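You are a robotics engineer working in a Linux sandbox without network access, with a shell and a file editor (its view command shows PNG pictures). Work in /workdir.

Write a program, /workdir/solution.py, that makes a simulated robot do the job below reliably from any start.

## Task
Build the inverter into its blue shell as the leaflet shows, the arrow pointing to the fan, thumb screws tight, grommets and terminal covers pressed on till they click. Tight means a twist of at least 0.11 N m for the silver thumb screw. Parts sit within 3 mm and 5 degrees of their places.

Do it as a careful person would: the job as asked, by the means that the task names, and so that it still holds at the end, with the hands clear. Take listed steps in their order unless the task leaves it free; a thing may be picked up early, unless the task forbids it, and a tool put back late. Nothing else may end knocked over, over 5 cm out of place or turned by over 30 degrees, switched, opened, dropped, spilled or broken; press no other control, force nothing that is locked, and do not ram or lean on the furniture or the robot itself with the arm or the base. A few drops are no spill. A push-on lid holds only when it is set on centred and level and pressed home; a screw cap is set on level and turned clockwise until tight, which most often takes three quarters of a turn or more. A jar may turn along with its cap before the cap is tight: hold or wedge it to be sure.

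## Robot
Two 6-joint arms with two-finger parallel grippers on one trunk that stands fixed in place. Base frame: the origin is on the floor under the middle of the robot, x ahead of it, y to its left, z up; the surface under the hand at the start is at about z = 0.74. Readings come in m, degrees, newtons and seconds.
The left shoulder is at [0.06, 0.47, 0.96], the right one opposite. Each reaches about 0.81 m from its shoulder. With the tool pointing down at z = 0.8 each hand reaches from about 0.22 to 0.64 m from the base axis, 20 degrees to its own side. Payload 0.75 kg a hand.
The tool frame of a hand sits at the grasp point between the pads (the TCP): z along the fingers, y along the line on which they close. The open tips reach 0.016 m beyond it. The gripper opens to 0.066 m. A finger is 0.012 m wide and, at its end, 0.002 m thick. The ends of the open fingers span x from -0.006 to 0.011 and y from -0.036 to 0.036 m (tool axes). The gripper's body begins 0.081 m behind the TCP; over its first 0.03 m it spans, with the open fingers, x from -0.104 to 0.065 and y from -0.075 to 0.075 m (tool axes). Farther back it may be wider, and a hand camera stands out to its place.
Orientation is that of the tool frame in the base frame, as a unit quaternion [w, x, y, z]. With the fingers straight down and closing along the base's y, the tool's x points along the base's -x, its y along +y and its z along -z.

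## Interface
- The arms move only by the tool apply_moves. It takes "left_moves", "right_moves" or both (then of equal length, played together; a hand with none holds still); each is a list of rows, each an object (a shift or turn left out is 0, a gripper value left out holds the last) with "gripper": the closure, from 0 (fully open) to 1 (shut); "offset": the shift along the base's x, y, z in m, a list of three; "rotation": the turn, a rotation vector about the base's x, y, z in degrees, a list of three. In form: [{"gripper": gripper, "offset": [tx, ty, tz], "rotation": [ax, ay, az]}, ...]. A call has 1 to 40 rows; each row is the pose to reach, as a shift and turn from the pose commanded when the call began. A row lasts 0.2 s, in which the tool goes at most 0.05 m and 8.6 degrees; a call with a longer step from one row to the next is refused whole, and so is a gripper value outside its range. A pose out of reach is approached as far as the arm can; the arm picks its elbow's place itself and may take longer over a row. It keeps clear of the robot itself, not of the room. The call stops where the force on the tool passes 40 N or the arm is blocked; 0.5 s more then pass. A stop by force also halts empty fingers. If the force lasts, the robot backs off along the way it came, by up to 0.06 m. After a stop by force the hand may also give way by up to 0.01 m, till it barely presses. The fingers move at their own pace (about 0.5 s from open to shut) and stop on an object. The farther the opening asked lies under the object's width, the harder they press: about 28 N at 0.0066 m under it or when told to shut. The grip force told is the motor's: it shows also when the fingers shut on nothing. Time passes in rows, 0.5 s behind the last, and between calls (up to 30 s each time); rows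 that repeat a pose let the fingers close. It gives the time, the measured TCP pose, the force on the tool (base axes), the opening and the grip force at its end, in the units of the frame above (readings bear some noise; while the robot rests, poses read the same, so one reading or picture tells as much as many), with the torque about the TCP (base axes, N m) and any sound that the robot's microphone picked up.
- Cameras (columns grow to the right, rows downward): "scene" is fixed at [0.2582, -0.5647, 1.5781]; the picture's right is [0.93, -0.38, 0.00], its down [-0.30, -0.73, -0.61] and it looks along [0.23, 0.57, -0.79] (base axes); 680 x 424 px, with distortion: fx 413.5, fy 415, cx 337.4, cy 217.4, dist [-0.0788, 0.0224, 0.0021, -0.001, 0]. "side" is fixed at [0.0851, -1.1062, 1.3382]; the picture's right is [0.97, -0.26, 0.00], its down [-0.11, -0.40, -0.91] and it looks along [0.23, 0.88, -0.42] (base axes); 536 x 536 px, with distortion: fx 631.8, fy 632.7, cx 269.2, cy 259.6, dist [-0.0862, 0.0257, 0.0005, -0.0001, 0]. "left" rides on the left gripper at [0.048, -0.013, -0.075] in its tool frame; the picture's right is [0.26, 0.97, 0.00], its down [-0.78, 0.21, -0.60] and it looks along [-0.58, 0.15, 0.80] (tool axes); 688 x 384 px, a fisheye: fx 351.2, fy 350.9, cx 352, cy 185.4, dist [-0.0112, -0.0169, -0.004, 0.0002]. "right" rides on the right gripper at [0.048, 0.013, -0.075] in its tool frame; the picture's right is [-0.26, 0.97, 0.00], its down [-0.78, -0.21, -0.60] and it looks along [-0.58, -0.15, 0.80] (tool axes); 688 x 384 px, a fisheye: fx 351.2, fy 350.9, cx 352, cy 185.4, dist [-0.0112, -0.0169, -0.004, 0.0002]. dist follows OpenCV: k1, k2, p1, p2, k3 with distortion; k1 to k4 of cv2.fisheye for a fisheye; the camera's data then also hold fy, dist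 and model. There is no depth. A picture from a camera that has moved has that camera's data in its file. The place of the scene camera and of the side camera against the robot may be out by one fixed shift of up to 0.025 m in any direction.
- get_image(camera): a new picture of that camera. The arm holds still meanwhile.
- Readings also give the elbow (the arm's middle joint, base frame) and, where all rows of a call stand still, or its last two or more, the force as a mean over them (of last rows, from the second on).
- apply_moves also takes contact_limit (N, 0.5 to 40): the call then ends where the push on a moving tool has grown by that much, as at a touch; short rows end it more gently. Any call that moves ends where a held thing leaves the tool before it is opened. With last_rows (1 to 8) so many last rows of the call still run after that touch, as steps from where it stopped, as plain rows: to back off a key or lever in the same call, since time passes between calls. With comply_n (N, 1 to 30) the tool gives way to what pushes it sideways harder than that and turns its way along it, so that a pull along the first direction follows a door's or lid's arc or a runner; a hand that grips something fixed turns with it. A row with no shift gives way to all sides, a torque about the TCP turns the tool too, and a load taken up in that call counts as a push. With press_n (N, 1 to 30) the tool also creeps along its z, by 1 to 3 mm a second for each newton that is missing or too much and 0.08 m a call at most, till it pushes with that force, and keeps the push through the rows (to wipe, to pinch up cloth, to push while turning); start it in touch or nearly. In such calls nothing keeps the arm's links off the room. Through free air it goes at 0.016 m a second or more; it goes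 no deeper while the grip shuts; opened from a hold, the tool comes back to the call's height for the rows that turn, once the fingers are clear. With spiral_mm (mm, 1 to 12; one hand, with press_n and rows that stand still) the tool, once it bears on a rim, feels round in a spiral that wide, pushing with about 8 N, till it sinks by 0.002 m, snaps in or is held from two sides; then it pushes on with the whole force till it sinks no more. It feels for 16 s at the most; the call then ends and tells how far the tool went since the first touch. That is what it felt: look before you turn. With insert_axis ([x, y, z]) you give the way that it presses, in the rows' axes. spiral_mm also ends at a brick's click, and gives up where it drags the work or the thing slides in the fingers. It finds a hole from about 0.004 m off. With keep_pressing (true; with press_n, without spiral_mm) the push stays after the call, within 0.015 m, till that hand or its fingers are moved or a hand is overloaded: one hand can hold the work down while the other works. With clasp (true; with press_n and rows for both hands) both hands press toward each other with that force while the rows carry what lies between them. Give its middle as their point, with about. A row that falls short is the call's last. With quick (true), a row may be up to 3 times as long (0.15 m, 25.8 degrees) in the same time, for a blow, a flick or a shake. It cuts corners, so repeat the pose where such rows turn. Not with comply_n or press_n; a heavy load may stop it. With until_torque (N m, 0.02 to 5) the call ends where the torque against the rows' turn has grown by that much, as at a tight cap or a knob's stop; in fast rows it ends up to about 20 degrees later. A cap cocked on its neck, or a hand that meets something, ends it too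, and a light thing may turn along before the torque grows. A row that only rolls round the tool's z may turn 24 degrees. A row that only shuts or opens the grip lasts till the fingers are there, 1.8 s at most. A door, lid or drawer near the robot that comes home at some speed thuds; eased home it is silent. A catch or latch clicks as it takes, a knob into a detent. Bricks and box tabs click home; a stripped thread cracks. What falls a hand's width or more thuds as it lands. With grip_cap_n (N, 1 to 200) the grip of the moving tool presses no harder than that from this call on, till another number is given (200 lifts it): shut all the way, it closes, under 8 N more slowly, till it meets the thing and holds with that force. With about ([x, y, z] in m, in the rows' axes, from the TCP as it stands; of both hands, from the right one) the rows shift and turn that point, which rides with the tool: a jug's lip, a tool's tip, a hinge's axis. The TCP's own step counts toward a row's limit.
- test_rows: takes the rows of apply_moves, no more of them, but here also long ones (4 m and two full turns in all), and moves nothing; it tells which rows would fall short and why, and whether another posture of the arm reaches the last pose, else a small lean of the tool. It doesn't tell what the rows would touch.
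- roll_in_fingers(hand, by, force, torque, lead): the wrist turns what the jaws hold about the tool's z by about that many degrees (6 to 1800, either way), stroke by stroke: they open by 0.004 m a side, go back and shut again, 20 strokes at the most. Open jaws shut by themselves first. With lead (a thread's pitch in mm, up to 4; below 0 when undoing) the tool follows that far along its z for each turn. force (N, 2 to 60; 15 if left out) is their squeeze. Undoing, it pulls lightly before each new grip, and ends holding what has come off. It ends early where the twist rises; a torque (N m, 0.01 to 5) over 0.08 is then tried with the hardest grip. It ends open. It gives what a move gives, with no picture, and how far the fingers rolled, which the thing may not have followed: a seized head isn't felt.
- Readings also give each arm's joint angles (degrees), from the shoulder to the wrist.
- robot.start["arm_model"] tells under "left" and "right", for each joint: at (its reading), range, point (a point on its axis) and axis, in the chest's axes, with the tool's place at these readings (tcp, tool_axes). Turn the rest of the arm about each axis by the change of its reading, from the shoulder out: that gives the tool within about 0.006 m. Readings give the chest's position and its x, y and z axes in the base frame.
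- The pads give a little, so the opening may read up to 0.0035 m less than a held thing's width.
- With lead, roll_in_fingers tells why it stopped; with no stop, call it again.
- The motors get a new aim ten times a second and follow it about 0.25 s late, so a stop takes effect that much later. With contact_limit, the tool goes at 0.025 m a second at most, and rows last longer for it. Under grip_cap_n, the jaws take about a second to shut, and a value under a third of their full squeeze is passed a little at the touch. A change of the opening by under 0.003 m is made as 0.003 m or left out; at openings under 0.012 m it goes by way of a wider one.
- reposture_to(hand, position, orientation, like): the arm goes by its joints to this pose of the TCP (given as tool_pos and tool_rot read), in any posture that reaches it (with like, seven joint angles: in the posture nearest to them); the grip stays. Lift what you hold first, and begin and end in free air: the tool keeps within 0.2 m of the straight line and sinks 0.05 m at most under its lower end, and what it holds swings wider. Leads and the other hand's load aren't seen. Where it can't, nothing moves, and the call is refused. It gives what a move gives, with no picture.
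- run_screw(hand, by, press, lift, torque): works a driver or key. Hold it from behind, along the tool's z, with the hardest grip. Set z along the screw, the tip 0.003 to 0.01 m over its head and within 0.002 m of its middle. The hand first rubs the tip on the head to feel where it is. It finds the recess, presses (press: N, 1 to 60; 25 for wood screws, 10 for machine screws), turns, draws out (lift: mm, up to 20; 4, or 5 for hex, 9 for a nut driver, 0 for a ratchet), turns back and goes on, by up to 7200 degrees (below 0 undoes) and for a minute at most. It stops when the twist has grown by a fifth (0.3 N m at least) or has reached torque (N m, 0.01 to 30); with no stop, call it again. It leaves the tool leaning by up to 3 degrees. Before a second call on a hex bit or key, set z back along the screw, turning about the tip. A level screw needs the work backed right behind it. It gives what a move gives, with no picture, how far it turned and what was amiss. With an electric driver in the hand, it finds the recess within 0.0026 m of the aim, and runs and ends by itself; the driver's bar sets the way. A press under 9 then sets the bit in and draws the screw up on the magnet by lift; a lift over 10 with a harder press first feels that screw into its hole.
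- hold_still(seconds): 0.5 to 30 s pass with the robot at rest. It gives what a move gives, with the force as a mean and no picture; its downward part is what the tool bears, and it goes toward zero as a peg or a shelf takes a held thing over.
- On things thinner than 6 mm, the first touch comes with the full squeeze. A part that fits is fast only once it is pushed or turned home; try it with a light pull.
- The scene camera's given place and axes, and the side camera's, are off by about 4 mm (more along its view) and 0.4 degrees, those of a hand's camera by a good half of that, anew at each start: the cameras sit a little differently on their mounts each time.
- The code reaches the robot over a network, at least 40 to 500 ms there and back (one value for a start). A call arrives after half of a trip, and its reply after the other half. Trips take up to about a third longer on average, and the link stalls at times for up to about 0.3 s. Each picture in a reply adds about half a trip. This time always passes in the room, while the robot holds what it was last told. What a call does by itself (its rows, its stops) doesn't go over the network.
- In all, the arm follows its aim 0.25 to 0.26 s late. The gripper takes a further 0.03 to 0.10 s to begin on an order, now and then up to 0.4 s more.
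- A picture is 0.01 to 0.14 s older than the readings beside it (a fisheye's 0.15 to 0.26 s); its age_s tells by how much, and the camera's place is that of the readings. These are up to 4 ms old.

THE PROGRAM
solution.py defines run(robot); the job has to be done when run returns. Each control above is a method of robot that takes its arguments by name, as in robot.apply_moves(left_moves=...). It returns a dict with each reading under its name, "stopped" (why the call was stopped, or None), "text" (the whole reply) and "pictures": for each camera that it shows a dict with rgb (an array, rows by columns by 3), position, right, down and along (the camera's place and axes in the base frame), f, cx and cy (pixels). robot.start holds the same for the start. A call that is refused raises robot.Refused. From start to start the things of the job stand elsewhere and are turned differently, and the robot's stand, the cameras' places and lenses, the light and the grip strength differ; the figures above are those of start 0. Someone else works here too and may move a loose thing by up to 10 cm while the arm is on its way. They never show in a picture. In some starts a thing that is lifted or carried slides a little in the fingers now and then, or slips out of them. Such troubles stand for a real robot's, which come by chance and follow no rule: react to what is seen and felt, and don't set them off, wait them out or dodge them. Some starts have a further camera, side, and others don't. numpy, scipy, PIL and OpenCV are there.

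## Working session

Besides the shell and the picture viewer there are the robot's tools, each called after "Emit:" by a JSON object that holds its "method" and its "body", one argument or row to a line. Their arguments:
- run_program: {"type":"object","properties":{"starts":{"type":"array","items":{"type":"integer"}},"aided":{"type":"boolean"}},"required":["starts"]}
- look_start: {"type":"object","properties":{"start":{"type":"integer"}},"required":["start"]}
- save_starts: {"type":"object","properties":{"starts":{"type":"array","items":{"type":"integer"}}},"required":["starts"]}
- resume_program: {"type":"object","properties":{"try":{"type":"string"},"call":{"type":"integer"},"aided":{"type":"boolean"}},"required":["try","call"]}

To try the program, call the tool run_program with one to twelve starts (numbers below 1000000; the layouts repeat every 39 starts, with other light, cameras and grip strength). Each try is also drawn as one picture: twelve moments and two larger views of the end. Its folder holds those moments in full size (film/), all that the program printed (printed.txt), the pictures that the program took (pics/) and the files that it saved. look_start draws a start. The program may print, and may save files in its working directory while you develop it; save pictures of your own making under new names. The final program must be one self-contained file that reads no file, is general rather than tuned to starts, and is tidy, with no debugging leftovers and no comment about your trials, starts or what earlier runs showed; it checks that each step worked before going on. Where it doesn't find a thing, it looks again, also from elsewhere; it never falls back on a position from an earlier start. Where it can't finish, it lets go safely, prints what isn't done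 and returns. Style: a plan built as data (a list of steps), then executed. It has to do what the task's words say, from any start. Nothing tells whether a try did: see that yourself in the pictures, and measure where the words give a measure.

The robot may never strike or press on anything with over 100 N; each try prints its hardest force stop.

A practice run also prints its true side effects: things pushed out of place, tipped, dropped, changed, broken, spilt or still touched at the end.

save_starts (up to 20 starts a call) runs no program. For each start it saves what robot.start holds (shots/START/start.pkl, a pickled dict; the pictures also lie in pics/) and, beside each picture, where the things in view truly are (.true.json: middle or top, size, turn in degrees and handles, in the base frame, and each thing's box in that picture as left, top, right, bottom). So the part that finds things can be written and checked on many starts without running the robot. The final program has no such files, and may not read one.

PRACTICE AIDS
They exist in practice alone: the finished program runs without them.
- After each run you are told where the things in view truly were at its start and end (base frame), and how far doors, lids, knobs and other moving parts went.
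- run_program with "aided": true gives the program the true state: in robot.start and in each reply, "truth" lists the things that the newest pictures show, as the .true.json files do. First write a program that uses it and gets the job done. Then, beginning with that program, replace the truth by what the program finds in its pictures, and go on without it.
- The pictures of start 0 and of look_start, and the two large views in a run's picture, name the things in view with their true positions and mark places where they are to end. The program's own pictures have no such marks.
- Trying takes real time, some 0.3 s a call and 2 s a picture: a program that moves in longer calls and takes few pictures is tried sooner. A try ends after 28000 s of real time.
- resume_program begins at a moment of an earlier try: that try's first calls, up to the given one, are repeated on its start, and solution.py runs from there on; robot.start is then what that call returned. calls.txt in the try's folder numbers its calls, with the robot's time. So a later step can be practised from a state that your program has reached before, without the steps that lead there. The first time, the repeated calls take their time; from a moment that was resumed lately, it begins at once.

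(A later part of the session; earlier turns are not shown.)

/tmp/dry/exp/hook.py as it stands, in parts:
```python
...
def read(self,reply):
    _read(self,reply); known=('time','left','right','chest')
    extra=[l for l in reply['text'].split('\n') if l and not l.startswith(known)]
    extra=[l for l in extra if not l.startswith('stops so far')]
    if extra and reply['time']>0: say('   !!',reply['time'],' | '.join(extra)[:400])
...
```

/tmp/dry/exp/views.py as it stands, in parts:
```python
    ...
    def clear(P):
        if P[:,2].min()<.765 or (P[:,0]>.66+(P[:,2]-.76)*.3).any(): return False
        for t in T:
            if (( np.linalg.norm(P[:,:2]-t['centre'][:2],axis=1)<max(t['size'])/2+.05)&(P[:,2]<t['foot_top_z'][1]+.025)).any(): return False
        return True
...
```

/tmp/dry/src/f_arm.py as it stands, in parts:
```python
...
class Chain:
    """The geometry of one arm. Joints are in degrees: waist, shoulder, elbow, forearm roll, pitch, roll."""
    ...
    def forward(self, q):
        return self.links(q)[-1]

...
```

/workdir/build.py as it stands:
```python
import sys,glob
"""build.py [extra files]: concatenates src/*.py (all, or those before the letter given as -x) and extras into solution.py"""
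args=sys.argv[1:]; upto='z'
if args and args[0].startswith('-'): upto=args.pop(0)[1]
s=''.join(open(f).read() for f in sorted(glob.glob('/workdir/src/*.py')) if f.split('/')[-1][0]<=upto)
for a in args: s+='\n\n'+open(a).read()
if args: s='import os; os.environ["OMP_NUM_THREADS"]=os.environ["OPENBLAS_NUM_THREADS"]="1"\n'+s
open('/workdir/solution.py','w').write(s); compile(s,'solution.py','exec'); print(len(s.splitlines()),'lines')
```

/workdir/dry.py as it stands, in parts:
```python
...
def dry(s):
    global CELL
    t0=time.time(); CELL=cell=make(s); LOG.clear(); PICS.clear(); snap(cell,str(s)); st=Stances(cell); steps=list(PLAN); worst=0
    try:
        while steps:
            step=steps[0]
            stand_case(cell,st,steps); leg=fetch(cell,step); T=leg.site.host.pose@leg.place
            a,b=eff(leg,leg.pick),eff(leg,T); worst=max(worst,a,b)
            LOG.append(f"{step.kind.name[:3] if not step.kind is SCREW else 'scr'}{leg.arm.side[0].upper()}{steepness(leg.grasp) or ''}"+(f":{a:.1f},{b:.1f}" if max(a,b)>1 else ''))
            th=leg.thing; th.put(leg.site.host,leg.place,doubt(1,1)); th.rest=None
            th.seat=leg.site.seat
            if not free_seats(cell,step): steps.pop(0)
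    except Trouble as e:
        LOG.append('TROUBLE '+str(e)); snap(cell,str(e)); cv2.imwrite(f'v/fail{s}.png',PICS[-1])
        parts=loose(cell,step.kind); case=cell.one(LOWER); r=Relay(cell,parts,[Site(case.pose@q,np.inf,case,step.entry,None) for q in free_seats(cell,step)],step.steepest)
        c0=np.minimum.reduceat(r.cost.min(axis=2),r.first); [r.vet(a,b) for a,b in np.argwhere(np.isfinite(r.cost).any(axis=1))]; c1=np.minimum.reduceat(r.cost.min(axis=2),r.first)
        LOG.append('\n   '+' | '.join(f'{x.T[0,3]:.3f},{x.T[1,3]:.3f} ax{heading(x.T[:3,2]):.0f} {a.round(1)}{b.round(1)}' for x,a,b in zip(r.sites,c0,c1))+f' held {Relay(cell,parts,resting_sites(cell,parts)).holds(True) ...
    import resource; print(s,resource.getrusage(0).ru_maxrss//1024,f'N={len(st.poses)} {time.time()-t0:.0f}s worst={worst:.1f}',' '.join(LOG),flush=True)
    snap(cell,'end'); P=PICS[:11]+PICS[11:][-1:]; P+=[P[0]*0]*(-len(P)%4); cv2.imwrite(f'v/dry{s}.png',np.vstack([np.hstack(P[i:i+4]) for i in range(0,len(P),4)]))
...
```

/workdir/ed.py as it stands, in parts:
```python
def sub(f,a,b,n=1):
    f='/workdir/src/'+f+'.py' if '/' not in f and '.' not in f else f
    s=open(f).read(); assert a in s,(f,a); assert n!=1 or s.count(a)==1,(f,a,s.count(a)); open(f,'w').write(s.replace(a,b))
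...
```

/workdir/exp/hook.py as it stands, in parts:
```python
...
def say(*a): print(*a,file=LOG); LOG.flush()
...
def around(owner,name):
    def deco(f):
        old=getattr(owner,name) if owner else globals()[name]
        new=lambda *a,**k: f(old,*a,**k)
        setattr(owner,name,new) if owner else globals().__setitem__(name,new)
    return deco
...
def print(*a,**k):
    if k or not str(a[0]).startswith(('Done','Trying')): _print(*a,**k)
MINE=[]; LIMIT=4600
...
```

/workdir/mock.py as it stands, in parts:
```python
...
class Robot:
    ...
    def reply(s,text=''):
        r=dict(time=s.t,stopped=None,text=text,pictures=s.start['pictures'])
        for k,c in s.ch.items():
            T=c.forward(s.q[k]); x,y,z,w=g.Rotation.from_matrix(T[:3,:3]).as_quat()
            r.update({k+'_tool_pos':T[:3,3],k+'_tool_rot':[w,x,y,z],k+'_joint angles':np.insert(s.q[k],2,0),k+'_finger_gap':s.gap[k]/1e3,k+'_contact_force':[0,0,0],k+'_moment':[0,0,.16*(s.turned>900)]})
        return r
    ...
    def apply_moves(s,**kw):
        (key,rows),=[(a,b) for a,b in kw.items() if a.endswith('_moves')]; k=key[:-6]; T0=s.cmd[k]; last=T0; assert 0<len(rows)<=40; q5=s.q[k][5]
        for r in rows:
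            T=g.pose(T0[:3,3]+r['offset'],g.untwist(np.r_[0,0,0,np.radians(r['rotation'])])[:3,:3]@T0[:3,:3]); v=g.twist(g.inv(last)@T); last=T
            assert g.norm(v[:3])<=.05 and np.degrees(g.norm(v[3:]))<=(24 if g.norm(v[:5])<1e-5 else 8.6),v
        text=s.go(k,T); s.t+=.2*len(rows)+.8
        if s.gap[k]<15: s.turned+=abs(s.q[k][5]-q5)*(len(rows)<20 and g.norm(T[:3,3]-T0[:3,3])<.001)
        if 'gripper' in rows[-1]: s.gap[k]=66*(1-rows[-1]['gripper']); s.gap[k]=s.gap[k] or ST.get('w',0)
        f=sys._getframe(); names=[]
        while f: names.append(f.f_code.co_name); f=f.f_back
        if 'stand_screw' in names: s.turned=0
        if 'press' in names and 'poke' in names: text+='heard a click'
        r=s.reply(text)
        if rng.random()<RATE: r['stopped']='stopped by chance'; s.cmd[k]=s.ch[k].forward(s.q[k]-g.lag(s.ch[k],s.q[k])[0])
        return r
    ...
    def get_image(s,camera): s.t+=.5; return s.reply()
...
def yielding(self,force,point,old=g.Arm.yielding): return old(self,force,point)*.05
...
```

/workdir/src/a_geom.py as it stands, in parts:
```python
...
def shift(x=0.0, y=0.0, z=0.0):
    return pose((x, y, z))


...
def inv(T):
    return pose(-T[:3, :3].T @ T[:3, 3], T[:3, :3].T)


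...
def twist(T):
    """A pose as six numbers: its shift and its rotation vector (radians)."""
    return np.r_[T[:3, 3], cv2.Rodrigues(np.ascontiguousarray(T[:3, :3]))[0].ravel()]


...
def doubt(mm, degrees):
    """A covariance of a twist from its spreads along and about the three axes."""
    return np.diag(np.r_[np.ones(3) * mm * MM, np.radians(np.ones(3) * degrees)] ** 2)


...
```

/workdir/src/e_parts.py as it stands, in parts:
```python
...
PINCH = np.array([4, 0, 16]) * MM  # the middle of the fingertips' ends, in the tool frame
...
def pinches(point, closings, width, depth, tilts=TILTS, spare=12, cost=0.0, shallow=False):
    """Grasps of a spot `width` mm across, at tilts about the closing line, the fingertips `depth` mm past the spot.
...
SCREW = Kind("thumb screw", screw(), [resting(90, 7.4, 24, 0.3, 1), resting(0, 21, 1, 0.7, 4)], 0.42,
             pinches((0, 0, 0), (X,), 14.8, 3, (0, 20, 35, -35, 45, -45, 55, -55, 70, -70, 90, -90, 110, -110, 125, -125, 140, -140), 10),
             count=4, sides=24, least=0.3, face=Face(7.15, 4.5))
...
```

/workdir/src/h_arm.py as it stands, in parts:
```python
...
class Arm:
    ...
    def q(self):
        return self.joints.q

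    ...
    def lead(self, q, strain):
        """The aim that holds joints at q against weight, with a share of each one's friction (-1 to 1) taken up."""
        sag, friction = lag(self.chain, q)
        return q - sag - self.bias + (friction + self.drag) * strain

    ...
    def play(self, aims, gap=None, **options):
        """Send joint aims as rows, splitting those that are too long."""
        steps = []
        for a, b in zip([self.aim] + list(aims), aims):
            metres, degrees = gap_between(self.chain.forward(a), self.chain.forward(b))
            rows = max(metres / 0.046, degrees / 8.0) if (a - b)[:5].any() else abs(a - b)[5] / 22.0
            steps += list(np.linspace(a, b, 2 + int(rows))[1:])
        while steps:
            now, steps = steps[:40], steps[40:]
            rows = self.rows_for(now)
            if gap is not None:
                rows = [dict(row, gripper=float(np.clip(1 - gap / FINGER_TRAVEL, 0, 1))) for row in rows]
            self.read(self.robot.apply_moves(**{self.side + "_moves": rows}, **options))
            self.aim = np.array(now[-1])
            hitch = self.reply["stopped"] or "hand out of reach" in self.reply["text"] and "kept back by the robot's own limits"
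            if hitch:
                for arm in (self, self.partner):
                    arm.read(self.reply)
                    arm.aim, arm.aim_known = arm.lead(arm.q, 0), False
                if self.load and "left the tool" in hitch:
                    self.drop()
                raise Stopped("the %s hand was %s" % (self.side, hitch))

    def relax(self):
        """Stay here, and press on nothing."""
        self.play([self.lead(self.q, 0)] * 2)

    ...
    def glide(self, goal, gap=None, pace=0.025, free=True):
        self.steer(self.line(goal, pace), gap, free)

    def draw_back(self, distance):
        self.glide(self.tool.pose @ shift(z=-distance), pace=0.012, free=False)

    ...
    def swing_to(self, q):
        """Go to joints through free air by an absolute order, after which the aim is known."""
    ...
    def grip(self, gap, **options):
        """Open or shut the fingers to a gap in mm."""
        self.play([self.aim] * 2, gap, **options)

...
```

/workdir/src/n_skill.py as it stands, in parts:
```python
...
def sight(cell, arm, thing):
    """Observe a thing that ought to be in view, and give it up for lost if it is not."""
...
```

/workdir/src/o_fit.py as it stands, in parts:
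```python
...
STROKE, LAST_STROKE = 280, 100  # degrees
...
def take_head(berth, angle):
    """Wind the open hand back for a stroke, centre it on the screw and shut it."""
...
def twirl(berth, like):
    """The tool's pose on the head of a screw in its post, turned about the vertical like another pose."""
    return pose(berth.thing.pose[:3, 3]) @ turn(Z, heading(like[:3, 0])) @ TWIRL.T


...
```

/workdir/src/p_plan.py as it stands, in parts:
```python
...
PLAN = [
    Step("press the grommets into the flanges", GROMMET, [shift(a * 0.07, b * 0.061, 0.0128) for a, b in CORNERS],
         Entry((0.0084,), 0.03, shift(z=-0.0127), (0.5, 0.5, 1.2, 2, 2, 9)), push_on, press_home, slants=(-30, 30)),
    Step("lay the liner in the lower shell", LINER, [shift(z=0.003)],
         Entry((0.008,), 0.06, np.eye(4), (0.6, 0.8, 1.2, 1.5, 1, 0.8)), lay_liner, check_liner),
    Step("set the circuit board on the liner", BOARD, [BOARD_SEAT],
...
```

```bash
cd /workdir && grep -n "" /tmp/mock/log.txt | tail -45 | head -28 | cut -c1-200 && cat src/e_parts.py | sed -n 120,262p
```

```text
464:  sunk True [0.2 0.3 4.4 0.  0.  0. ] F [0 0 0] gap 14.0
465: o176 r scr1:1.00/0.0 low:1.00/0.0 strip:1.00/0.0 rack:1.00/0.0 fan:1.00/0.0 out:1.00/0.0 red:1.00/0.0 scr0:1.00/0.0 scr3:1.00/0.0 gro0:1.00/0.0 gro1:1.00/0.0 gro2:1.00/0.0 gro3:1.00/0.0 | 
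466: o177 r scr1:1.00/0.0 low:1.00/0.0 strip:1.00/0.0 rack:1.00/0.0 fan:1.00/0.0 out:1.00/0.0 red:1.00/0.0 scr0:1.00/0.0 scr3:1.00/0.0 gro0:1.00/0.0 gro1:1.00/0.0 gro2:1.00/0.0 gro3:1.00/0.0 | 
467: o178 r low:1.00/0.0 scr1:1.00/0.0 strip:1.00/0.0 rack:1.00/0.0 fan:1.00/0.0 out:1.00/0.0 red:1.00/0.0 scr0:1.00/0.0 scr3:1.00/0.0 gro0:1.00/0.0 gro1:1.00/0.0 gro2:1.00/0.0 gro3:1.00/0.0 | 
468: s n=1 left=0.68 [ 0.2  0.3  0.4  0.  -0.1 -0.1]
469:  head [0.  0.  4.3] 
470:Traceback (most recent call last):
471:  File "solution.py", line 2912, in _
472:    old(Spy(robot)); CALLS['truth']=robot.get_image(camera='scene').get('truth',[])
473:    ~~~^^^^^^^^^^^^
474:  File "solution.py", line 2708, in run
475:    carry_out(cell, stances, steps)
476:    ~~~~~~~~~^^^^^^^^^^^^^^^^^^^^^^
477:  File "solution.py", line 2759, in <lambda>
478:    new=lambda *a,**k: f(old,*a,**k)
479:                       ~^^^^^^^^^^^^
480:  File "solution.py", line 2885, in _
481:    try: old(cell,stances,steps)
482:         ~~~^^^^^^^^^^^^^^^^^^^^
483:  File "solution.py", line 2686, in carry_out
484:    step.secure(berth)
485:    ~~~~~~~~~~~^^^^^^^
486:  File "solution.py", line 2579, in tighten
487:    twists += wind(arm, angle, 2)
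488:              ~~~~^^^^^^^^^^^^^^^
489:  File "solution.py", line 2759, in <lambda>
490:    new=lambda *a,**k: f(old,*a,**k)
491:                       ~^^^^^^^^^^^^

# ---------------------------------------------------------------- what else is on the bench

def strip():
    """The wooden strip along x, with four small holes and four large ones."""
    return Shape([box((-136, 136), (-13, 13), (0, 14), "wood")]
                 + [lathe((x, 0, 0), [(14, r), (14.1, r)], "any", sides=12) for x, r in STRIP_HOLES], 3.0)


STRIP_HOLES = [(x, 4.5 if x > 0 else 2.5) for x in range(-119, 120, 34)]


def rack():
    """The rack in which the two ends stand, along x, at y = 37.5 and -37.5."""
    return Shape([box((-48, 48), (-67, 67), (0, 3), "wood")]
                 + [box((a * 40.5, a * 46), (b * 32.5, b * 42.5), (3, 16), "wood") for a, b in CORNERS], 3.0)


def stand():
    """The stand of the liner (at y = -35) and the pad (at y = 50)."""
    return Shape([box((-50, 50), (-70, 70), (0, 3), "wood"), box((-44, 44), (-55, -15), (3, 15), "wood", drawn=False)]
                 + [box((a * 12, a * 20), (44, 56), (3, 16), "wood") for a in (1, -1)], 3.0)


def leaflet():
    """The room that the leaflet takes up. Origin in the middle of its foot; it leans back towards +x."""
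    return Shape([Solid([(x, y, z) for x, z in ((-10, 0), (140, 270), (200, 0)) for y in (-232, 232)], "any")], 8.0)


# ---------------------------------------------------------------- how things may rest and be held

Rest = namedtuple("Rest", "T lying turns rise lean")  # turns: yaws worth trying; rise, lean: doubt in mm, degrees
Grasp = namedtuple("Grasp", "T width opening cost")  # T: the tool's pose on the part; width (0: unknown), opening in mm
PINCH = np.array([4, 0, 16]) * MM  # the middle of the fingertips' ends, in the tool frame
TILTS = (0, 15, -15, 30, -30)


@dataclass(eq=False)
class Kind:
    """A sort of thing. It is put down in its first rest; a match counts from the score `sure`, a fit from the cover `least`.

    It looks the same from `sides` sides about its z, and with `faces` = 2 also upside down.
    `marks` (some places, their half width, their paint) tell one end from the other where the outline does not.
    `face` is all that can be trusted of a shiny thing seen end on, whose sides mirror what is round it.
    """
    name: str
    shape: Shape
    rests: list
    sure: float
    grasps: list = ()
    count: int = 1
    sides: int = 1
    faces: int = 1
    marks: tuple = None
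    pokes: list = ()
    least: float = 0.4
    face: Face = None

    @property
    def small(self):
        return self.shape.radius < 0.02

    @property
    def rise(self):
        """How far it is lifted straight up before it may go another way."""
        return 0.014 if self.small else 0.028

    @cached_property
    def rough_grasps(self):
        """Grasps across a round thing that lies on its side, in any direction. They are only good for putting it elsewhere."""
        grasps = []
        for angle in range(0, 360, 15):
            closing = turn(Z, angle)[:3, 0]
            centre = 0 if abs(closing[1]) < 0.75 else -self.shape.middle[2] / MM
            grasps += pinches((0, centre, 0), (closing,), 0, 5, (0, 25, -25, 42, -42, 55, -55), self.shape.radius * 1.7 / MM + abs(centre) + 2, 0, True)
        return [g._replace(T=turn(X, -90) @ g.T) for g in grasps]

    def alike(self, T, lying=False):
        """The poses in which it looks as it does in T. A round thing that lies is held by its level diameter only."""
        return np.vstack([spins(T @ turn(X, 180 * k), 2 if lying and self.small else self.sides) for k in range(self.faces)])


def resting(tip, height, turns, rise=0.3, lean=0.15):
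    return Rest(shift(z=height * MM) @ turn(X, tip), tip > 30, turns, rise, lean)


def pinches(point, closings, width, depth, tilts=TILTS, spare=12, cost=0.0, shallow=False):
    """Grasps of a spot `width` mm across, at tilts about the closing line, the fingertips `depth` mm past the spot.

    With `shallow`, no corner of a tilted fingertip goes deeper than that.
    """
    grasps = []
    for y, tilt in itertools.product(closings, tilts):
        past = (depth - 5 * abs(np.sin(np.radians(tilt)))) / np.cos(np.radians(tilt)) if shallow else depth
        T = pose(np.array(point) * MM, np.c_[np.cross(y, -Z), y, -Z]) @ turn(Y, tilt) @ pose(past * MM * Z - PINCH)
        grasps.append(Grasp(T, width, min(width + spare, FINGER_TRAVEL), cost))
    return grasps


def pokes(top, tilts):
    """Poses in which the shut fingertips bear on the middle of a round part's end, `top` mm up its z."""
    ways = [turn(X, 180) @ turn(axis, tilt) for tilt in tilts for axis in (X, Y) if (axis is Y or 0 < tilt <= 60)]
    return [Grasp(shift(z=top * MM) @ R @ pose(np.sign(R[2, :3].round(3)) * (5, 1.8, 0) * MM - PINCH), 0, 0, 0) for R in ways]


def plate_pinches(y, width, height):
    return pinches((0, y, height), (Y, -Y), width, 0, (0, 10, -10, 20, -20, 30, -30, 40, -40), 14)


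def wall_pinches(x, y, cost):
    return pinches((x, y, 29.6), (Y, -Y), 3, 17, cost=cost)


TWIRL = Grasp(turn(X, 180) @ shift(z=-0.0108), 14.8, 28, 0)  # a thumb screw from above, on the axis of the wrist
LOWER = Kind("lower shell", lower_shell(), [resting(0, 0, 44)], 0.35,
             wall_pinches(0, 44.5, 0) + wall_pinches(0, -44.5, 0) + wall_pinches(-27, -44.5, 0.3) + wall_pinches(36, 44.5, 0.5),
             marks=([(-20, -60, 8.6)], 14, "yellow"))
UPPER = Kind("upper shell", upper_shell(), [resting(0, 0, 44)], 0.35, pinches((0, 0, 42), (Y,), 41.6, 8, spare=14), sides=2)
BOARD = Kind("circuit board", circuit_board(), [resting(0, 0, 36)], 0.1, pinches((-22.5, -3.2, 47.4), (X, -X), 43.7, 17), least=0.25)
LINER = Kind("liner", liner(), [resting(0, 0, 36), resting(0, 16, 36, 1, 0.5)], 0.4,
             [g for x in (0, -30, 30) for tilt in (0, 15, -15)
              for g in pinches((x, 33.6, 4), (Y, -Y), 0.8, 3.5, (tilt,), 11, abs(x) / 60 + abs(tilt) / 10, True)], sides=2)
PAD = Kind("thermal pad", pad(),
           [resting(0, 1.5, 24, 3, 6), resting(0, 17.5, 24, 2, 3), resting(45, 11, 24, 3, 12), resting(80, 13, 24, 3, 12)], 0.25,
           pinches((0, 0, 1.5), (Y,), 20, 2.6, shallow=True)
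           + pinches((0, 0, 0), (X,), 60, 1.2, TILTS + (45, -45), cost=1.0, shallow=True), sides=2, faces=2)
FAN = Kind("fan end", fan_end(), [resting(0, 3, 24, 1, 2)], 0.35, plate_pinches(6.1, 16.6, 30), least=0.3)
OUTLET = Kind("outlet end", outlet_end(), [resting(0, 3, 24, 1, 2)], 0.3, plate_pinches(6.55, 24.1, 32), least=0.3)
GROMMET = Kind("grommet", grommet(), [resting(0, 12.7, 1, 2.5, 1), resting(80, 7.5, 16, 1.5, 15)], 0.3,
               pinches((0, 0, 0), (X,), 15, 3, TILTS + (45, -45, 60, -60, 80, -80, 110, -110), 10), count=4, sides=24,
               pokes=pokes(4.3, (0, 20, -20, 35, -35)))
SCREW = Kind("thumb screw", screw(), [resting(90, 7.4, 24, 0.3, 1), resting(0, 21, 1, 0.7, 4)], 0.42,
             pinches((0, 0, 0), (X,), 14.8, 3, (0, 20, 35, -35, 45, -45, 55, -55, 70, -70, 90, -90, 110, -110, 125, -125, 140, -140), 10),
             count=4, sides=24, least=0.3, face=Face(7.15, 4.5))
RED_COVER, BLACK_COVER = (Kind(paint + " cover", cover(paint), [resting(0, 9.5, 1), resting(90, 9.4, 12)], 0.4,
                               pinches((0, 0, 1), (X,), 18.8, 3, (0, 20, -20, 35, -35, 45, -45, 55, -55, 80, -80)), sides=24,
                               pokes=pokes(9.5, (20, -20, 40, -40, 60, -60)), face=Face(9.3, 9.5))
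                          for paint in ("red", "black"))
STRIP = Kind("strip", strip(), [resting(0, 0, 72)], 0.3, marks=([(x, 0, 14) for x, _ in STRIP_HOLES[:4]], 5, "wood"))
RACK = Kind("rack", rack(), [resting(0, 0, 36)], 0.1)
STAND = Kind("stand", stand(), [resting(0, 0, 36)], 0.1)
```

```bash
cd /workdir && cat src/f_arm.py && cat > /tmp/q.py <<'E'
from dev import *
c=Chain('right'); q=np.array([30,10,80,0,80,0.]); 
print(twist(inv(c.forward(q))@c.forward(q+[0,0,0,0,0,20]))*1e6)
E
PYTHONPATH=. python /tmp/q.py; sed -n 1,14p mock.py; sed -n 46,100p mock.py
```

```text
# ---------------------------------------------------------------- the arms

UPPER_ARM, FOREARM, WRIST = np.hypot(0.3, 0.06), 0.3, 0.2
CROOK = np.degrees(np.arctan2(0.06, 0.3))
JOINT_RANGE = np.array([[-60, -90, 14, -150, 8, -163], [120, 66, 165, 150, 118, 163]])
POINTING_DOWN = turn(Y, 180)


class Chain:
    """The geometry of one arm. Joints are in degrees: waist, shoulder, elbow, forearm roll, pitch, roll."""

    def __init__(self, side):
        self.sense = 1 if side == "right" else -1
        self.shoulder = np.array([0.06, -0.47 * self.sense, 0.96])

    def links(self, q):
        """The frames just after each joint, and last the tool's."""
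        frames = [pose(self.shoulder) @ turn(Z, self.sense * q[0])]
        for length, axis, angle in ((0, Y, q[1] + CROOK), (UPPER_ARM, Y, q[2] - CROOK), (FOREARM, Z, self.sense * q[3]),
                                    (0, Y, q[4]), (0, Z, self.sense * q[5]), (WRIST, Z, 0)):
            frames.append(frames[-1] @ shift(z=length) @ turn(axis, angle))
        return frames

    def forward(self, q):
        return self.links(q)[-1]

    def jacobian(self, q):
        """The tool's shift (m) and turn (radians) in base axes for each degree of each joint."""
        *frames, tool = self.links(q)
        axes = np.array([T[:3, 1] if k in (1, 2, 4) else self.sense * T[:3, 2] for k, T in enumerate(frames)])
        arms = tool[:3, 3] - np.array([T[:3, 3] for T in frames])
        return np.radians(np.c_[np.cross(axes, arms), axes].T)

    def inverse(self, T):
        """The joints for a pose, or for each of many; NaN where it is out of reach."""
        x, y, z = np.moveaxis(T[..., :3, 3] - WRIST * T[..., :3, 2] - self.shoulder, -1, 0)
        span = np.sqrt(x * x + y * y + z * z)
        span = np.where((span > 0.1) & (span < UPPER_ARM + FOREARM), span, np.nan)
        waist = np.arctan2(y, x)
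        lean = np.arctan2(np.hypot(x, y), z) - np.arccos((UPPER_ARM ** 2 + span ** 2 - FOREARM ** 2) / (2 * UPPER_ARM * span))
        bend = np.pi - np.arccos((UPPER_ARM ** 2 + FOREARM ** 2 - span ** 2) / (2 * UPPER_ARM * FOREARM))
        rx, ry, rz = np.moveaxis(T[..., :3, :3], (-2, -1), (0, 1))
        rx, ry = np.cos(waist) * rx + np.sin(waist) * ry, np.cos(waist) * ry - np.sin(waist) * rx
        rx, rz = np.cos(lean + bend) * rx - np.sin(lean + bend) * rz, np.cos(lean + bend) * rz + np.sin(lean + bend) * rx
        q = np.degrees(np.stack([self.sense * waist, lean, bend, self.sense * np.arctan2(ry[2], rx[2]),
                                 np.arccos(np.clip(rz[2], -1, 1)), self.sense * np.arctan2(rz[1], -rz[0])], -1))
        q += (0, -CROOK, CROOK, 0, 0, 0)
        return np.where(((q >= JOINT_RANGE[0]) & (q <= JOINT_RANGE[1])).all(axis=-1, keepdims=True), q, np.nan)


def lag(chain, q):
    """By how many degrees weight leaves each joint off its aim, and by how many friction holds it back."""
    _, shoulder, elbow, wrist, _, _, tool = (np.hypot(*(T[:2, 3] - chain.shoulder[:2])) for T in chain.links(q))
    upper, fore, hand = elbow - shoulder, wrist - elbow, tool - wrist
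    return (np.array([0, 0.27 + 3.15 * upper + 2.25 * fore + 0.6 * hand, 1.3 * fore - 0.1, 0, 0, 0]),
            np.array([0.19, 0.6 + 1.7 * upper + 0.95 * fore + 0.6 * hand, 0.38 + 0.35 * fore, 0.29, 0.32, 0.27]))
"""mock.py START [fault-rate]: run solution.py on an ideal robot, with no real vision, to catch plain errors"""
import os,sys,pickle,types,time,tempfile
os.environ["OMP_NUM_THREADS"]=os.environ["OPENBLAS_NUM_THREADS"]="1"
sys.path.insert(0,'/workdir'); S=int(sys.argv[1]); RATE=float(sys.argv[2]) if len(sys.argv)>2 else 0
import dry; ref=dry.make(S); os.makedirs('/tmp/mock',exist_ok=True); os.chdir('/tmp/mock')
src=open('/workdir/solution.py').read(); cutat=src.find('import pickle,time as _time'); G={'__name__':'sol'}
exec(compile(src[:cutat] if cutat>0 else src,'solution.py','exec'),G)
import numpy as np
g=types.SimpleNamespace(**G); rng=np.random.default_rng(S); KIND={k.name:k for k in G.values() if isinstance(k,g.Kind)}; ST={}
class Robot:
    class Refused(Exception): pass
    def __init__(s):
        s.start=pickle.load(open(f'/workdir/shots/{S}/start.pkl','rb')); s.t=0; s.ch={k:g.Chain(k) for k in('left','right')}
        s.q={k:np.delete(s.start[k+'_joint angles'],2) for k in s.ch}; s.cmd={k:s.ch[k].forward(s.q[k]) for k in s.ch}; s.gap={k:66. for k in s.ch}; s.turned=0
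    cell.bounds=ref.bounds
def measure(view,frame,shape,*a,**k):
    if getattr(frame,'seat',None) is not None and frame.name=='thumb screw' and R.turned>900: frame.T[2,3]=frame.seat[2,3]
    return g.Fit(frame.pose,1.,100,None),rng.random()>RATE
def find(cell,views,kind,*a):
    for t in cell.all(kind):
        if t.lost: t.lie(*ST[t],1,1)
    return True
def close_in(cell,leg,old=G['close_in']):
    ST['w']=(leg.grasp.width or 14)-.8
    if leg.thing.rest: ST[leg.thing]=leg.thing.pose,leg.thing.rest
    old(cell,leg)
def lose(self,old=g.Thing.lose):
    if self.rest and not self.parent: ST[self]=self.pose,self.rest
    old(self)
def yielding(self,force,point,old=g.Arm.yielding): return old(self,force,point)*.05
G.update(fit_shape=lambda v,s,T,*a,**k:g.Fit(T,1.,60,None),survey=survey,measure=measure,find=find,close_in=close_in); g.Thing.lose=lose; g.Arm.yielding=yielding
g.Chart.share=lambda self,*a,**k: np.ones(self.points.shape[:2],np.float32)
def take(self,picture):
    v=g.View(picture); v.arm,v.reply,v.q,v.frame,v.T=self,self.reply,self.q,self.camera,self.camera.pose; v.fingers=g.fingers(13); self.view=v; return v
g.Arm.take=take
if cutat>0:
    exec(compile('\n'*src[:cutat].count('\n')+src[cutat:],'solution.py','exec'),G); G['pickle']=types.SimpleNamespace(dump=lambda *a:0,load=pickle.load); G['LIMIT']=1e9
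    if os.environ.get('ALL'): G['SKIP']={}
R=Robot(); t0=time.time(); G['run'](R); print(f'mock {S}: robot {R.t:.0f} s, real {time.time()-t0:.0f} s')Traceback (most recent call last):
  File "/tmp/q.py", line 1, in <module>
    from dev import *
  File "/workdir/dev.py", line 3, in <module>
    for _f in sorted(glob.glob('/workdir/src/*.py')): exec(compile(open(_f).read(),_f,'exec'))
                                                      ~~~~^^^^^^^^^^^^^^^^^^^^^^^^^^^^^^^^^^^^
  File "/workdir/src/a_geom.py", line 7, in <module>
    import cv2
ModuleNotFoundError: No module named 'cv2'
```

```bash
cd /workdir && cat > /tmp/e2.py <<'E'
from ed import *
sub('src/h_arm.py','''            rows = max(metres / 0.046, degrees / 8.0) if (a - b)[:5].any() else abs(a - b)[5] / 22.0
''','''            rolling = self.aim_known and not (a - b)[:5].any()
            rows = abs(a - b)[5] / 22.0 if rolling else max(metres / 0.046, degrees / 8.0)
''')
sub('src/e_parts.py','''             pinches((0, 0, 0), (X,), 14.8, 3, (0, 20, 35, -35, 45, -45, 55, -55, 70, -70, 90, -90, 110, -110, 125, -125, 140, -140), 10),
''','''             pinches((0, 0, 0), (X,), 14.8, 3, (20, 35, -35, 45, -45, 55, -55, 70, -70, 90, -90, 110, -110, 125, -125, 140, -140), 10)
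             + pinches((0, 0, 0), (X,), 14.8, 3, (0,), 10, cost=0.8),
''')
E
cat ed.py; sed -i 's/1e-5 else/1e-3 else/' mock.py; sed -i 's/steepness(/slant(/; s/step.steepest/step.slants/' dry.py; sed -n 1,119p src/e_parts.py | grep -n -A12 "def screw"; cat src/g_world.py
```

```text
def sub(f,a,b,n=1):
    f='/workdir/src/'+f+'.py' if '/' not in f and '.' not in f else f
    s=open(f).read(); assert a in s,(f,a); assert n!=1 or s.count(a)==1,(f,a,s.count(a)); open(f,'w').write(s.replace(a,b))
def cut(f,a,b,new):
    f='/workdir/src/'+f+'.py' if '/' not in f and '.' not in f else f
    s=open(f).read(); i=s.index(a); j=s.index(b,i+1) if b else len(s); open(f,'w').write(s[:i]+new+s[j:])
112:def screw():
113-    return Shape([lathe((0, 0, 0), [(-4.5, 7.4), (4.5, 7.4)], "silver"), lathe((0, 0, 0), [(-7.5, 3.5), (-4.5, 3.5)], "silver", sides=12),
114-                  lathe((0, 0, 0), [(-17.5, 1.5), (-7.5, 1.5)], "silver", sides=12)], 0.7)
115-
116-
117-def cover(paint):
118-    return Shape([lathe((0, 0, 0), [(-9.5, 9.4), (9.5, 9.4)], paint)], 1.0)
119-


# ---------------------------------------------------------------- what is known of where things are

class Belief:
    """The joint covariance of the errors of all frames (an extended Kalman filter)."""

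    def __init__(self):
        self.frames, self.P = [], np.zeros((0, 0))

    def learn(self, slope, before, change, after):
        """Take in that a twist with this slope and the covariance `before` was found to be `change`, within `after`."""
        gain = self.P @ slope.T @ np.linalg.inv(before)
        self.P = self.P - gain @ (before - after) @ gain.T
        self.P = (self.P + self.P.T) / 2
        for frame, step in zip(self.frames, (gain @ change).reshape(-1, 6)):
            frame.correct(step)


class Frame:
    """An uncertain pose `T` in a parent frame, or in the base frame. Its error is a twist in its own axes."""

    def __init__(self, belief, parent, T, spread):
        self.belief, self.parent, self.T = belief, parent, T
        self.slot = slice(len(belief.P), len(belief.P) + 6)
        belief.frames.append(self)
        belief.P = block_diag(belief.P, spread)

    @property
    def pose(self):
        return self.parent.pose @ self.T if self.parent else self.T

    def slope(self, against=None):
        """How the errors of all frames show in this one's pose, or in its pose against another frame."""
        H = adjoint(inv(self.T)) @ self.parent.slope() if self.parent else np.zeros((6, len(self.belief.P)))
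        H[:, self.slot] += np.eye(6)
        return H - adjoint(inv(self.pose) @ against.pose) @ against.slope() if against else H

    def spread(self, against=None):
        H = self.slope(against)
        return H @ self.belief.P @ H.T

    def correct(self, step):
        self.T = self.T @ untwist(step)

    def loosen(self, spread, kept=1.0):
        """Let the frame have moved by `spread`, keeping only a share of its earlier error."""
        P = self.belief.P
        P[self.slot] *= kept
        P[:, self.slot] *= kept
        P[self.slot, self.slot] += spread

    def put(self, parent, T, spread):
        self.parent, self.T = parent, T
        self.loosen(spread, 0.0)

    def attach(self, parent):
        """From now on ride with another frame."""
        A = np.eye(len(self.belief.P))
        A[self.slot] = self.slope(parent)
        self.belief.P = A @ self.belief.P @ A.T
        self.T = inv(parent.pose) @ self.pose if parent else self.pose
        self.parent = parent


class Joints(Frame):
    """The tool's pose by the joints' readings `q`, each of which is off by an unknown `offset`."""

    def __init__(self, belief, chain, q):
        super().__init__(belief, None, None, np.diag(np.array([1.0, 0.5, 0.7, 2.5, 1.2, 2.5]) ** 2))
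        self.chain, self.q, self.offset = chain, q, np.zeros(6)

    @property
    def pose(self):
        return self.chain.forward(self.q + self.offset)

    def slope(self, against=None):
        H = np.zeros((6, len(self.belief.P)))
        H[:, self.slot] = adjoint(pose(R=self.pose[:3, :3].T)) @ self.chain.jacobian(self.q + self.offset)
        return H

    def correct(self, step):
        self.offset = self.offset + step


class Thing(Frame):
    """`rest` tells how a thing lies while it is loose, `seat` where in the case it has been built in; `haunts` are places where it was."""

    def __init__(self, belief, kind):
        super().__init__(belief, None, shift(z=-1), doubt(0, 0))
        self.kind, self.shape, self.name = kind, kind.shape, kind.name
        self.rest = self.seat = None
        self.haunts = []
        self.watched = True

    @property
    def lost(self):
        return self.rest is None and self.parent is None

    @property
    def middle(self):
        return apply(self.pose, self.shape.middle)

    def leeway(self, mm, degrees):
        """A covariance in the thing's own axes from spreads along and about the base's axes."""
        spread = carried(pose(R=self.pose[:3, :3].T), doubt(mm, degrees))
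        if self.kind.small:
            spread[5], spread[:, 5] = 0, 0
        return spread

    def play(self):
        """How far a touch may have shifted the thing."""
        if self.parent:
            return doubt([0.5, 0.5, 1.5], [2, 2, 0]) if self.kind.small else doubt([1.5, 1.5, 0.7], [1.2, 0.7, 1])
        return self.leeway([6, 6, 0], [0, 0, 10 if self.kind.small else 3])

    def lie(self, T, rest, mm, degrees):
        """Take the thing to rest about here, give or take a shift on the bench and a turn about the vertical."""
        self.parent, self.T, self.rest = None, T, rest
        self.loosen(self.leeway([mm, mm, rest.rise], [rest.lean, rest.lean, degrees]), 0.0)

    def lose(self):
        self.haunts, self.rest, self.seat = self.haunts + [self.middle], None, None
        self.put(None, shift(z=-1), doubt(0, 0))

    def respin(self, S):
        """Turn the thing's frame by a turn under which it looks the same."""
        P, A = self.belief.P, adjoint(inv(S))
        P[self.slot] = A @ P[self.slot]
        P[:, self.slot] = P[:, self.slot] @ A.T
        self.T = self.T @ S


def measure(view, frame, shape, hidden_by=(), least=0.4, floor=doubt(0.15, 0.12), jolt=None):
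    """Fit a shape where its frame is believed to be, and learn from the fit if that is a good one.

    `jolt` is a covariance by which the frame may have moved unnoticed. Returns the fit, and whether it was believed.
    """
    view.T = view.frame.pose
    guess, slope = frame.pose, frame.slope(view.frame)
    spread = slope @ frame.belief.P @ slope.T + floor
    points = shape.corners[::max(1, len(shape.corners) // 24)]

    def fit_within(spread):
        sway = np.sqrt([np.trace(carried(shift(*-p), spread)[:3, :3]) for p in points])
        pixels = np.median(sway * view.f[0] / np.linalg.norm(apply(guess, points) - view.T[:3, 3], axis=1))
        return fit_shape(view, shape, guess, spread, [r for r in (40, 28, 20, 14, 10) if r < 2.5 * pixels] + [6, 4, 2, 2], hidden_by)

    def surprise(fit):
        change = twist(inv(guess) @ fit.T)
        return change @ np.linalg.solve(spread, change)

    fit = fit_within(spread)
    if jolt is not None and (fit.cover < 0.85 or surprise(fit) > 14):
        other = fit_within(spread + jolt)
        if other.cover > max(least, fit.cover + (-0.03 if surprise(fit) > 14 else 0.08)) and other.seen > 0.7 * fit.seen:
            frame.loosen(jolt)
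            fit, spread = other, spread + jolt
    believed = fit.cover >= least and fit.seen >= 12 and surprise(fit) < 30
    if believed:
        frame.belief.learn(slope, spread, twist(inv(guess) @ fit.T), fit.spread)
        view.T = view.frame.pose
    return fit, believed
```

```bash
cd /workdir && cat >> /tmp/e2.py <<'E'
sub('n_skill','''doubt([1.2, 0.4, 1.2], [1.5, 3, 1.5])))''','''doubt([1.2, 0.4, 1.2], [1.5, 1.2 if thing.kind is SCREW else 3, 1.5])))''')
E
PYTHONPATH=$PYTHONPATH:. python /tmp/e2.py && cat > exp/t1.py <<'E'
def scr_true(cell,arm,at=None):
    r=cell.robot.get_image(camera=arm.side); c=[x for x in r.get('truth',[]) if 'screw' in x['name'] and x['centre'][2]>.79]
    return ' '.join(f"z{x['centre'][2]*1e3:.0f} y{x['yaw']} t{x['tilt']}" for x in c)
def brief(arm): return f"aim-q {arm.chain.sense*(arm.aim-arm.q)[5]:.2f} q {arm.chain.sense*arm.q[5]:.1f} M {arm.moment[2]:.2f} Fz {arm.force[2]:.1f} gap {arm.gap:.1f} grip {arm.reply[arm.side+'_grasp_force']}"
FIRST=[1]
def experiment(berth):
    cell=berth.cell; arm=berth.arm
    over=arm.tool.pose
    for short in (0.014, 0.002):
        sight(cell, arm, berth.thing); arm.glide(twirl(berth, arm.tool.pose) @ shift(z=-short), pace=0.006)
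    for k in range(1):
        take_head(berth,STROKE); start=arm.lead(arm.q,0)+arm.yielding(-2*Z,PINCH); say('X took',brief(arm),scr_true(cell,arm))
        for t in range(20,161,20):
            arm.play([start+arm.clockwise*(t-5)]+[start+arm.clockwise*t]*3); say('X',t,brief(arm),scr_true(cell,arm))
        arm.relax(); arm.grip(28)
    take_head(berth,100); start=arm.lead(arm.q,0); say('X took',brief(arm),scr_true(cell,arm))
    for t in np.arange(.4,5,.4):
        arm.play([start+arm.clockwise*t]*4); say('X fine',round(t,1),brief(arm))
    say('X',scr_true(cell,arm)); arm.relax(); arm.grip(28)
    for tq in (.08,.12,.16,.22,.3):
        take_head(berth,100); start=arm.lead(arm.q,0)
        try: arm.play([start+arm.clockwise*t for t in np.arange(2,41,2)],until_torque=tq)
        except Stopped: pass
        say('X until',tq,brief(arm),scr_true(cell,arm)); arm.relax(); arm.grip(28); arm.swing_to(arm.q)
    for tq in (.12,.2,.35):
        take_head(berth,100)
        arm.read(cell.robot.roll_in_fingers(hand=arm.side,by=120,force=30,torque=tq,lead=.5)); arm.aim=arm.lead(arm.q,0); say('X roll',tq,brief(arm),scr_true(cell,arm)); arm.grip(28); arm.swing_to(arm.q)
    arm.draw_back(0.035)
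_tighten=PLAN[7].secure
def secure(berth):
    _tighten(berth)
    if FIRST: FIRST.clear(); experiment(berth)
PLAN[7].secure=secure
@around(None,'restore')
def _(old,cell,d): old(cell,d); MINE.remove('thumb screw/2')
E
python build.py exp/hook.py && python mock.py 2 | tail -5; tail -3 /tmp/mock/log.txt; python build.py exp/hook.py exp/t1.py
```

```text
2918 lines
mock 2: robot 973 s, real 22 s
FINAL blk 
FINAL red 
== t=973 c=538 cpu=23 end rss 222
2955 lines
```

Emit:
{"method": "resume_program", "body": {
  "try": "035_start2",
  "call": 482,
  "aided": true
}}

```text
start 2: the program ran to its end; ended at 2085 s after 642 calls; force stops 0; side effects: none; picture: runs/037_start2/film.png
truly, at the start (base frame, m): blue lower shell middle [0.554, 0.019, 0.769], turned 97.0 degrees; pale green insulating liner middle [0.475, 0.295, 0.758], turned -90.0 degrees; tested circuit board middle [0.331, 0.354, 0.764], turned 179.0 degrees; pink thermal pad middle [0.557, 0.293, 0.758], turned -86.0 degrees; blue finned upper shell middle [0.367, -0.339, 0.761], turned -88.0 degrees; black fan end middle [0.52, -0.198, 0.771], turned -180.0 degrees; black outlet end middle [0.52, -0.27, 0.77], turned 0.0 degrees; black rubber grommet middle [0.439, 0.076, 0.749], turned 33.0 degrees; silver thumb screw middle [0.386, 0.107, 0.747], turned 177.0 degrees; black rubber grommet middle [0.514, 0.185, 0.749], turned -157.0 degrees; silver thumb screw middle [0.405, -0.182, 0.747], turned -24.0 degrees; black rubber grommet middle [0.422, -0.094, 0.749], turned 115.0 degrees; silver thumb screw middle [0.281, 0.147, 0.747], turned -41.0 degrees; black rubber grommet middle [0.36, 0.198, 0.749], turned 175.0 degrees; silver thumb screw middle [0.417, -0.04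, 0.747], turned -16.0 degrees; black terminal cover middle [0.704, -0.251, 0.749], turned -102.0 degrees
truly, at the end (base frame, m): blue lower shell middle [0.419, -0.041, 0.769], turned 106.0 degrees; pale green insulating liner middle [0.475, 0.295, 0.758], turned -90.0 degrees; tested circuit board middle [0.331, 0.354, 0.764], turned 179.0 degrees; pink thermal pad middle [0.557, 0.293, 0.758], turned -86.0 degrees; blue finned upper shell middle [0.419, -0.041, 0.791], turned 106.0 degrees; black fan end middle [0.452, -0.153, 0.771], turned 16.0 degrees; black outlet end middle [0.389, 0.06, 0.77], turned -164.0 degrees; black rubber grommet middle [0.274, -0.028, 0.749], turned 93.0 degrees; silver thumb screw middle [0.426, 0.066, 0.803], turned 51.0 degrees; black rubber grommet middle [0.514, 0.185, 0.749], turned -157.0 degrees; silver thumb screw middle [0.326, 0.007, 0.756], turned 130.0 degrees; black rubber grommet middle [0.312, -0.178, 0.747], turned 63.0 degrees; silver thumb screw middle [0.427, 0.035, 0.809], turned -161.0 degrees; black rubber grommet middle [0.36, 0.198, 0.749], turned 175.0 degrees; silver thumb screw middle [0.128, -0.091, 0.053], turned -38.0 degrees; black terminal cover middle [0.43, -0.173, 0.786], turned -167.0 degrees
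FAILED thumb screw enough
```

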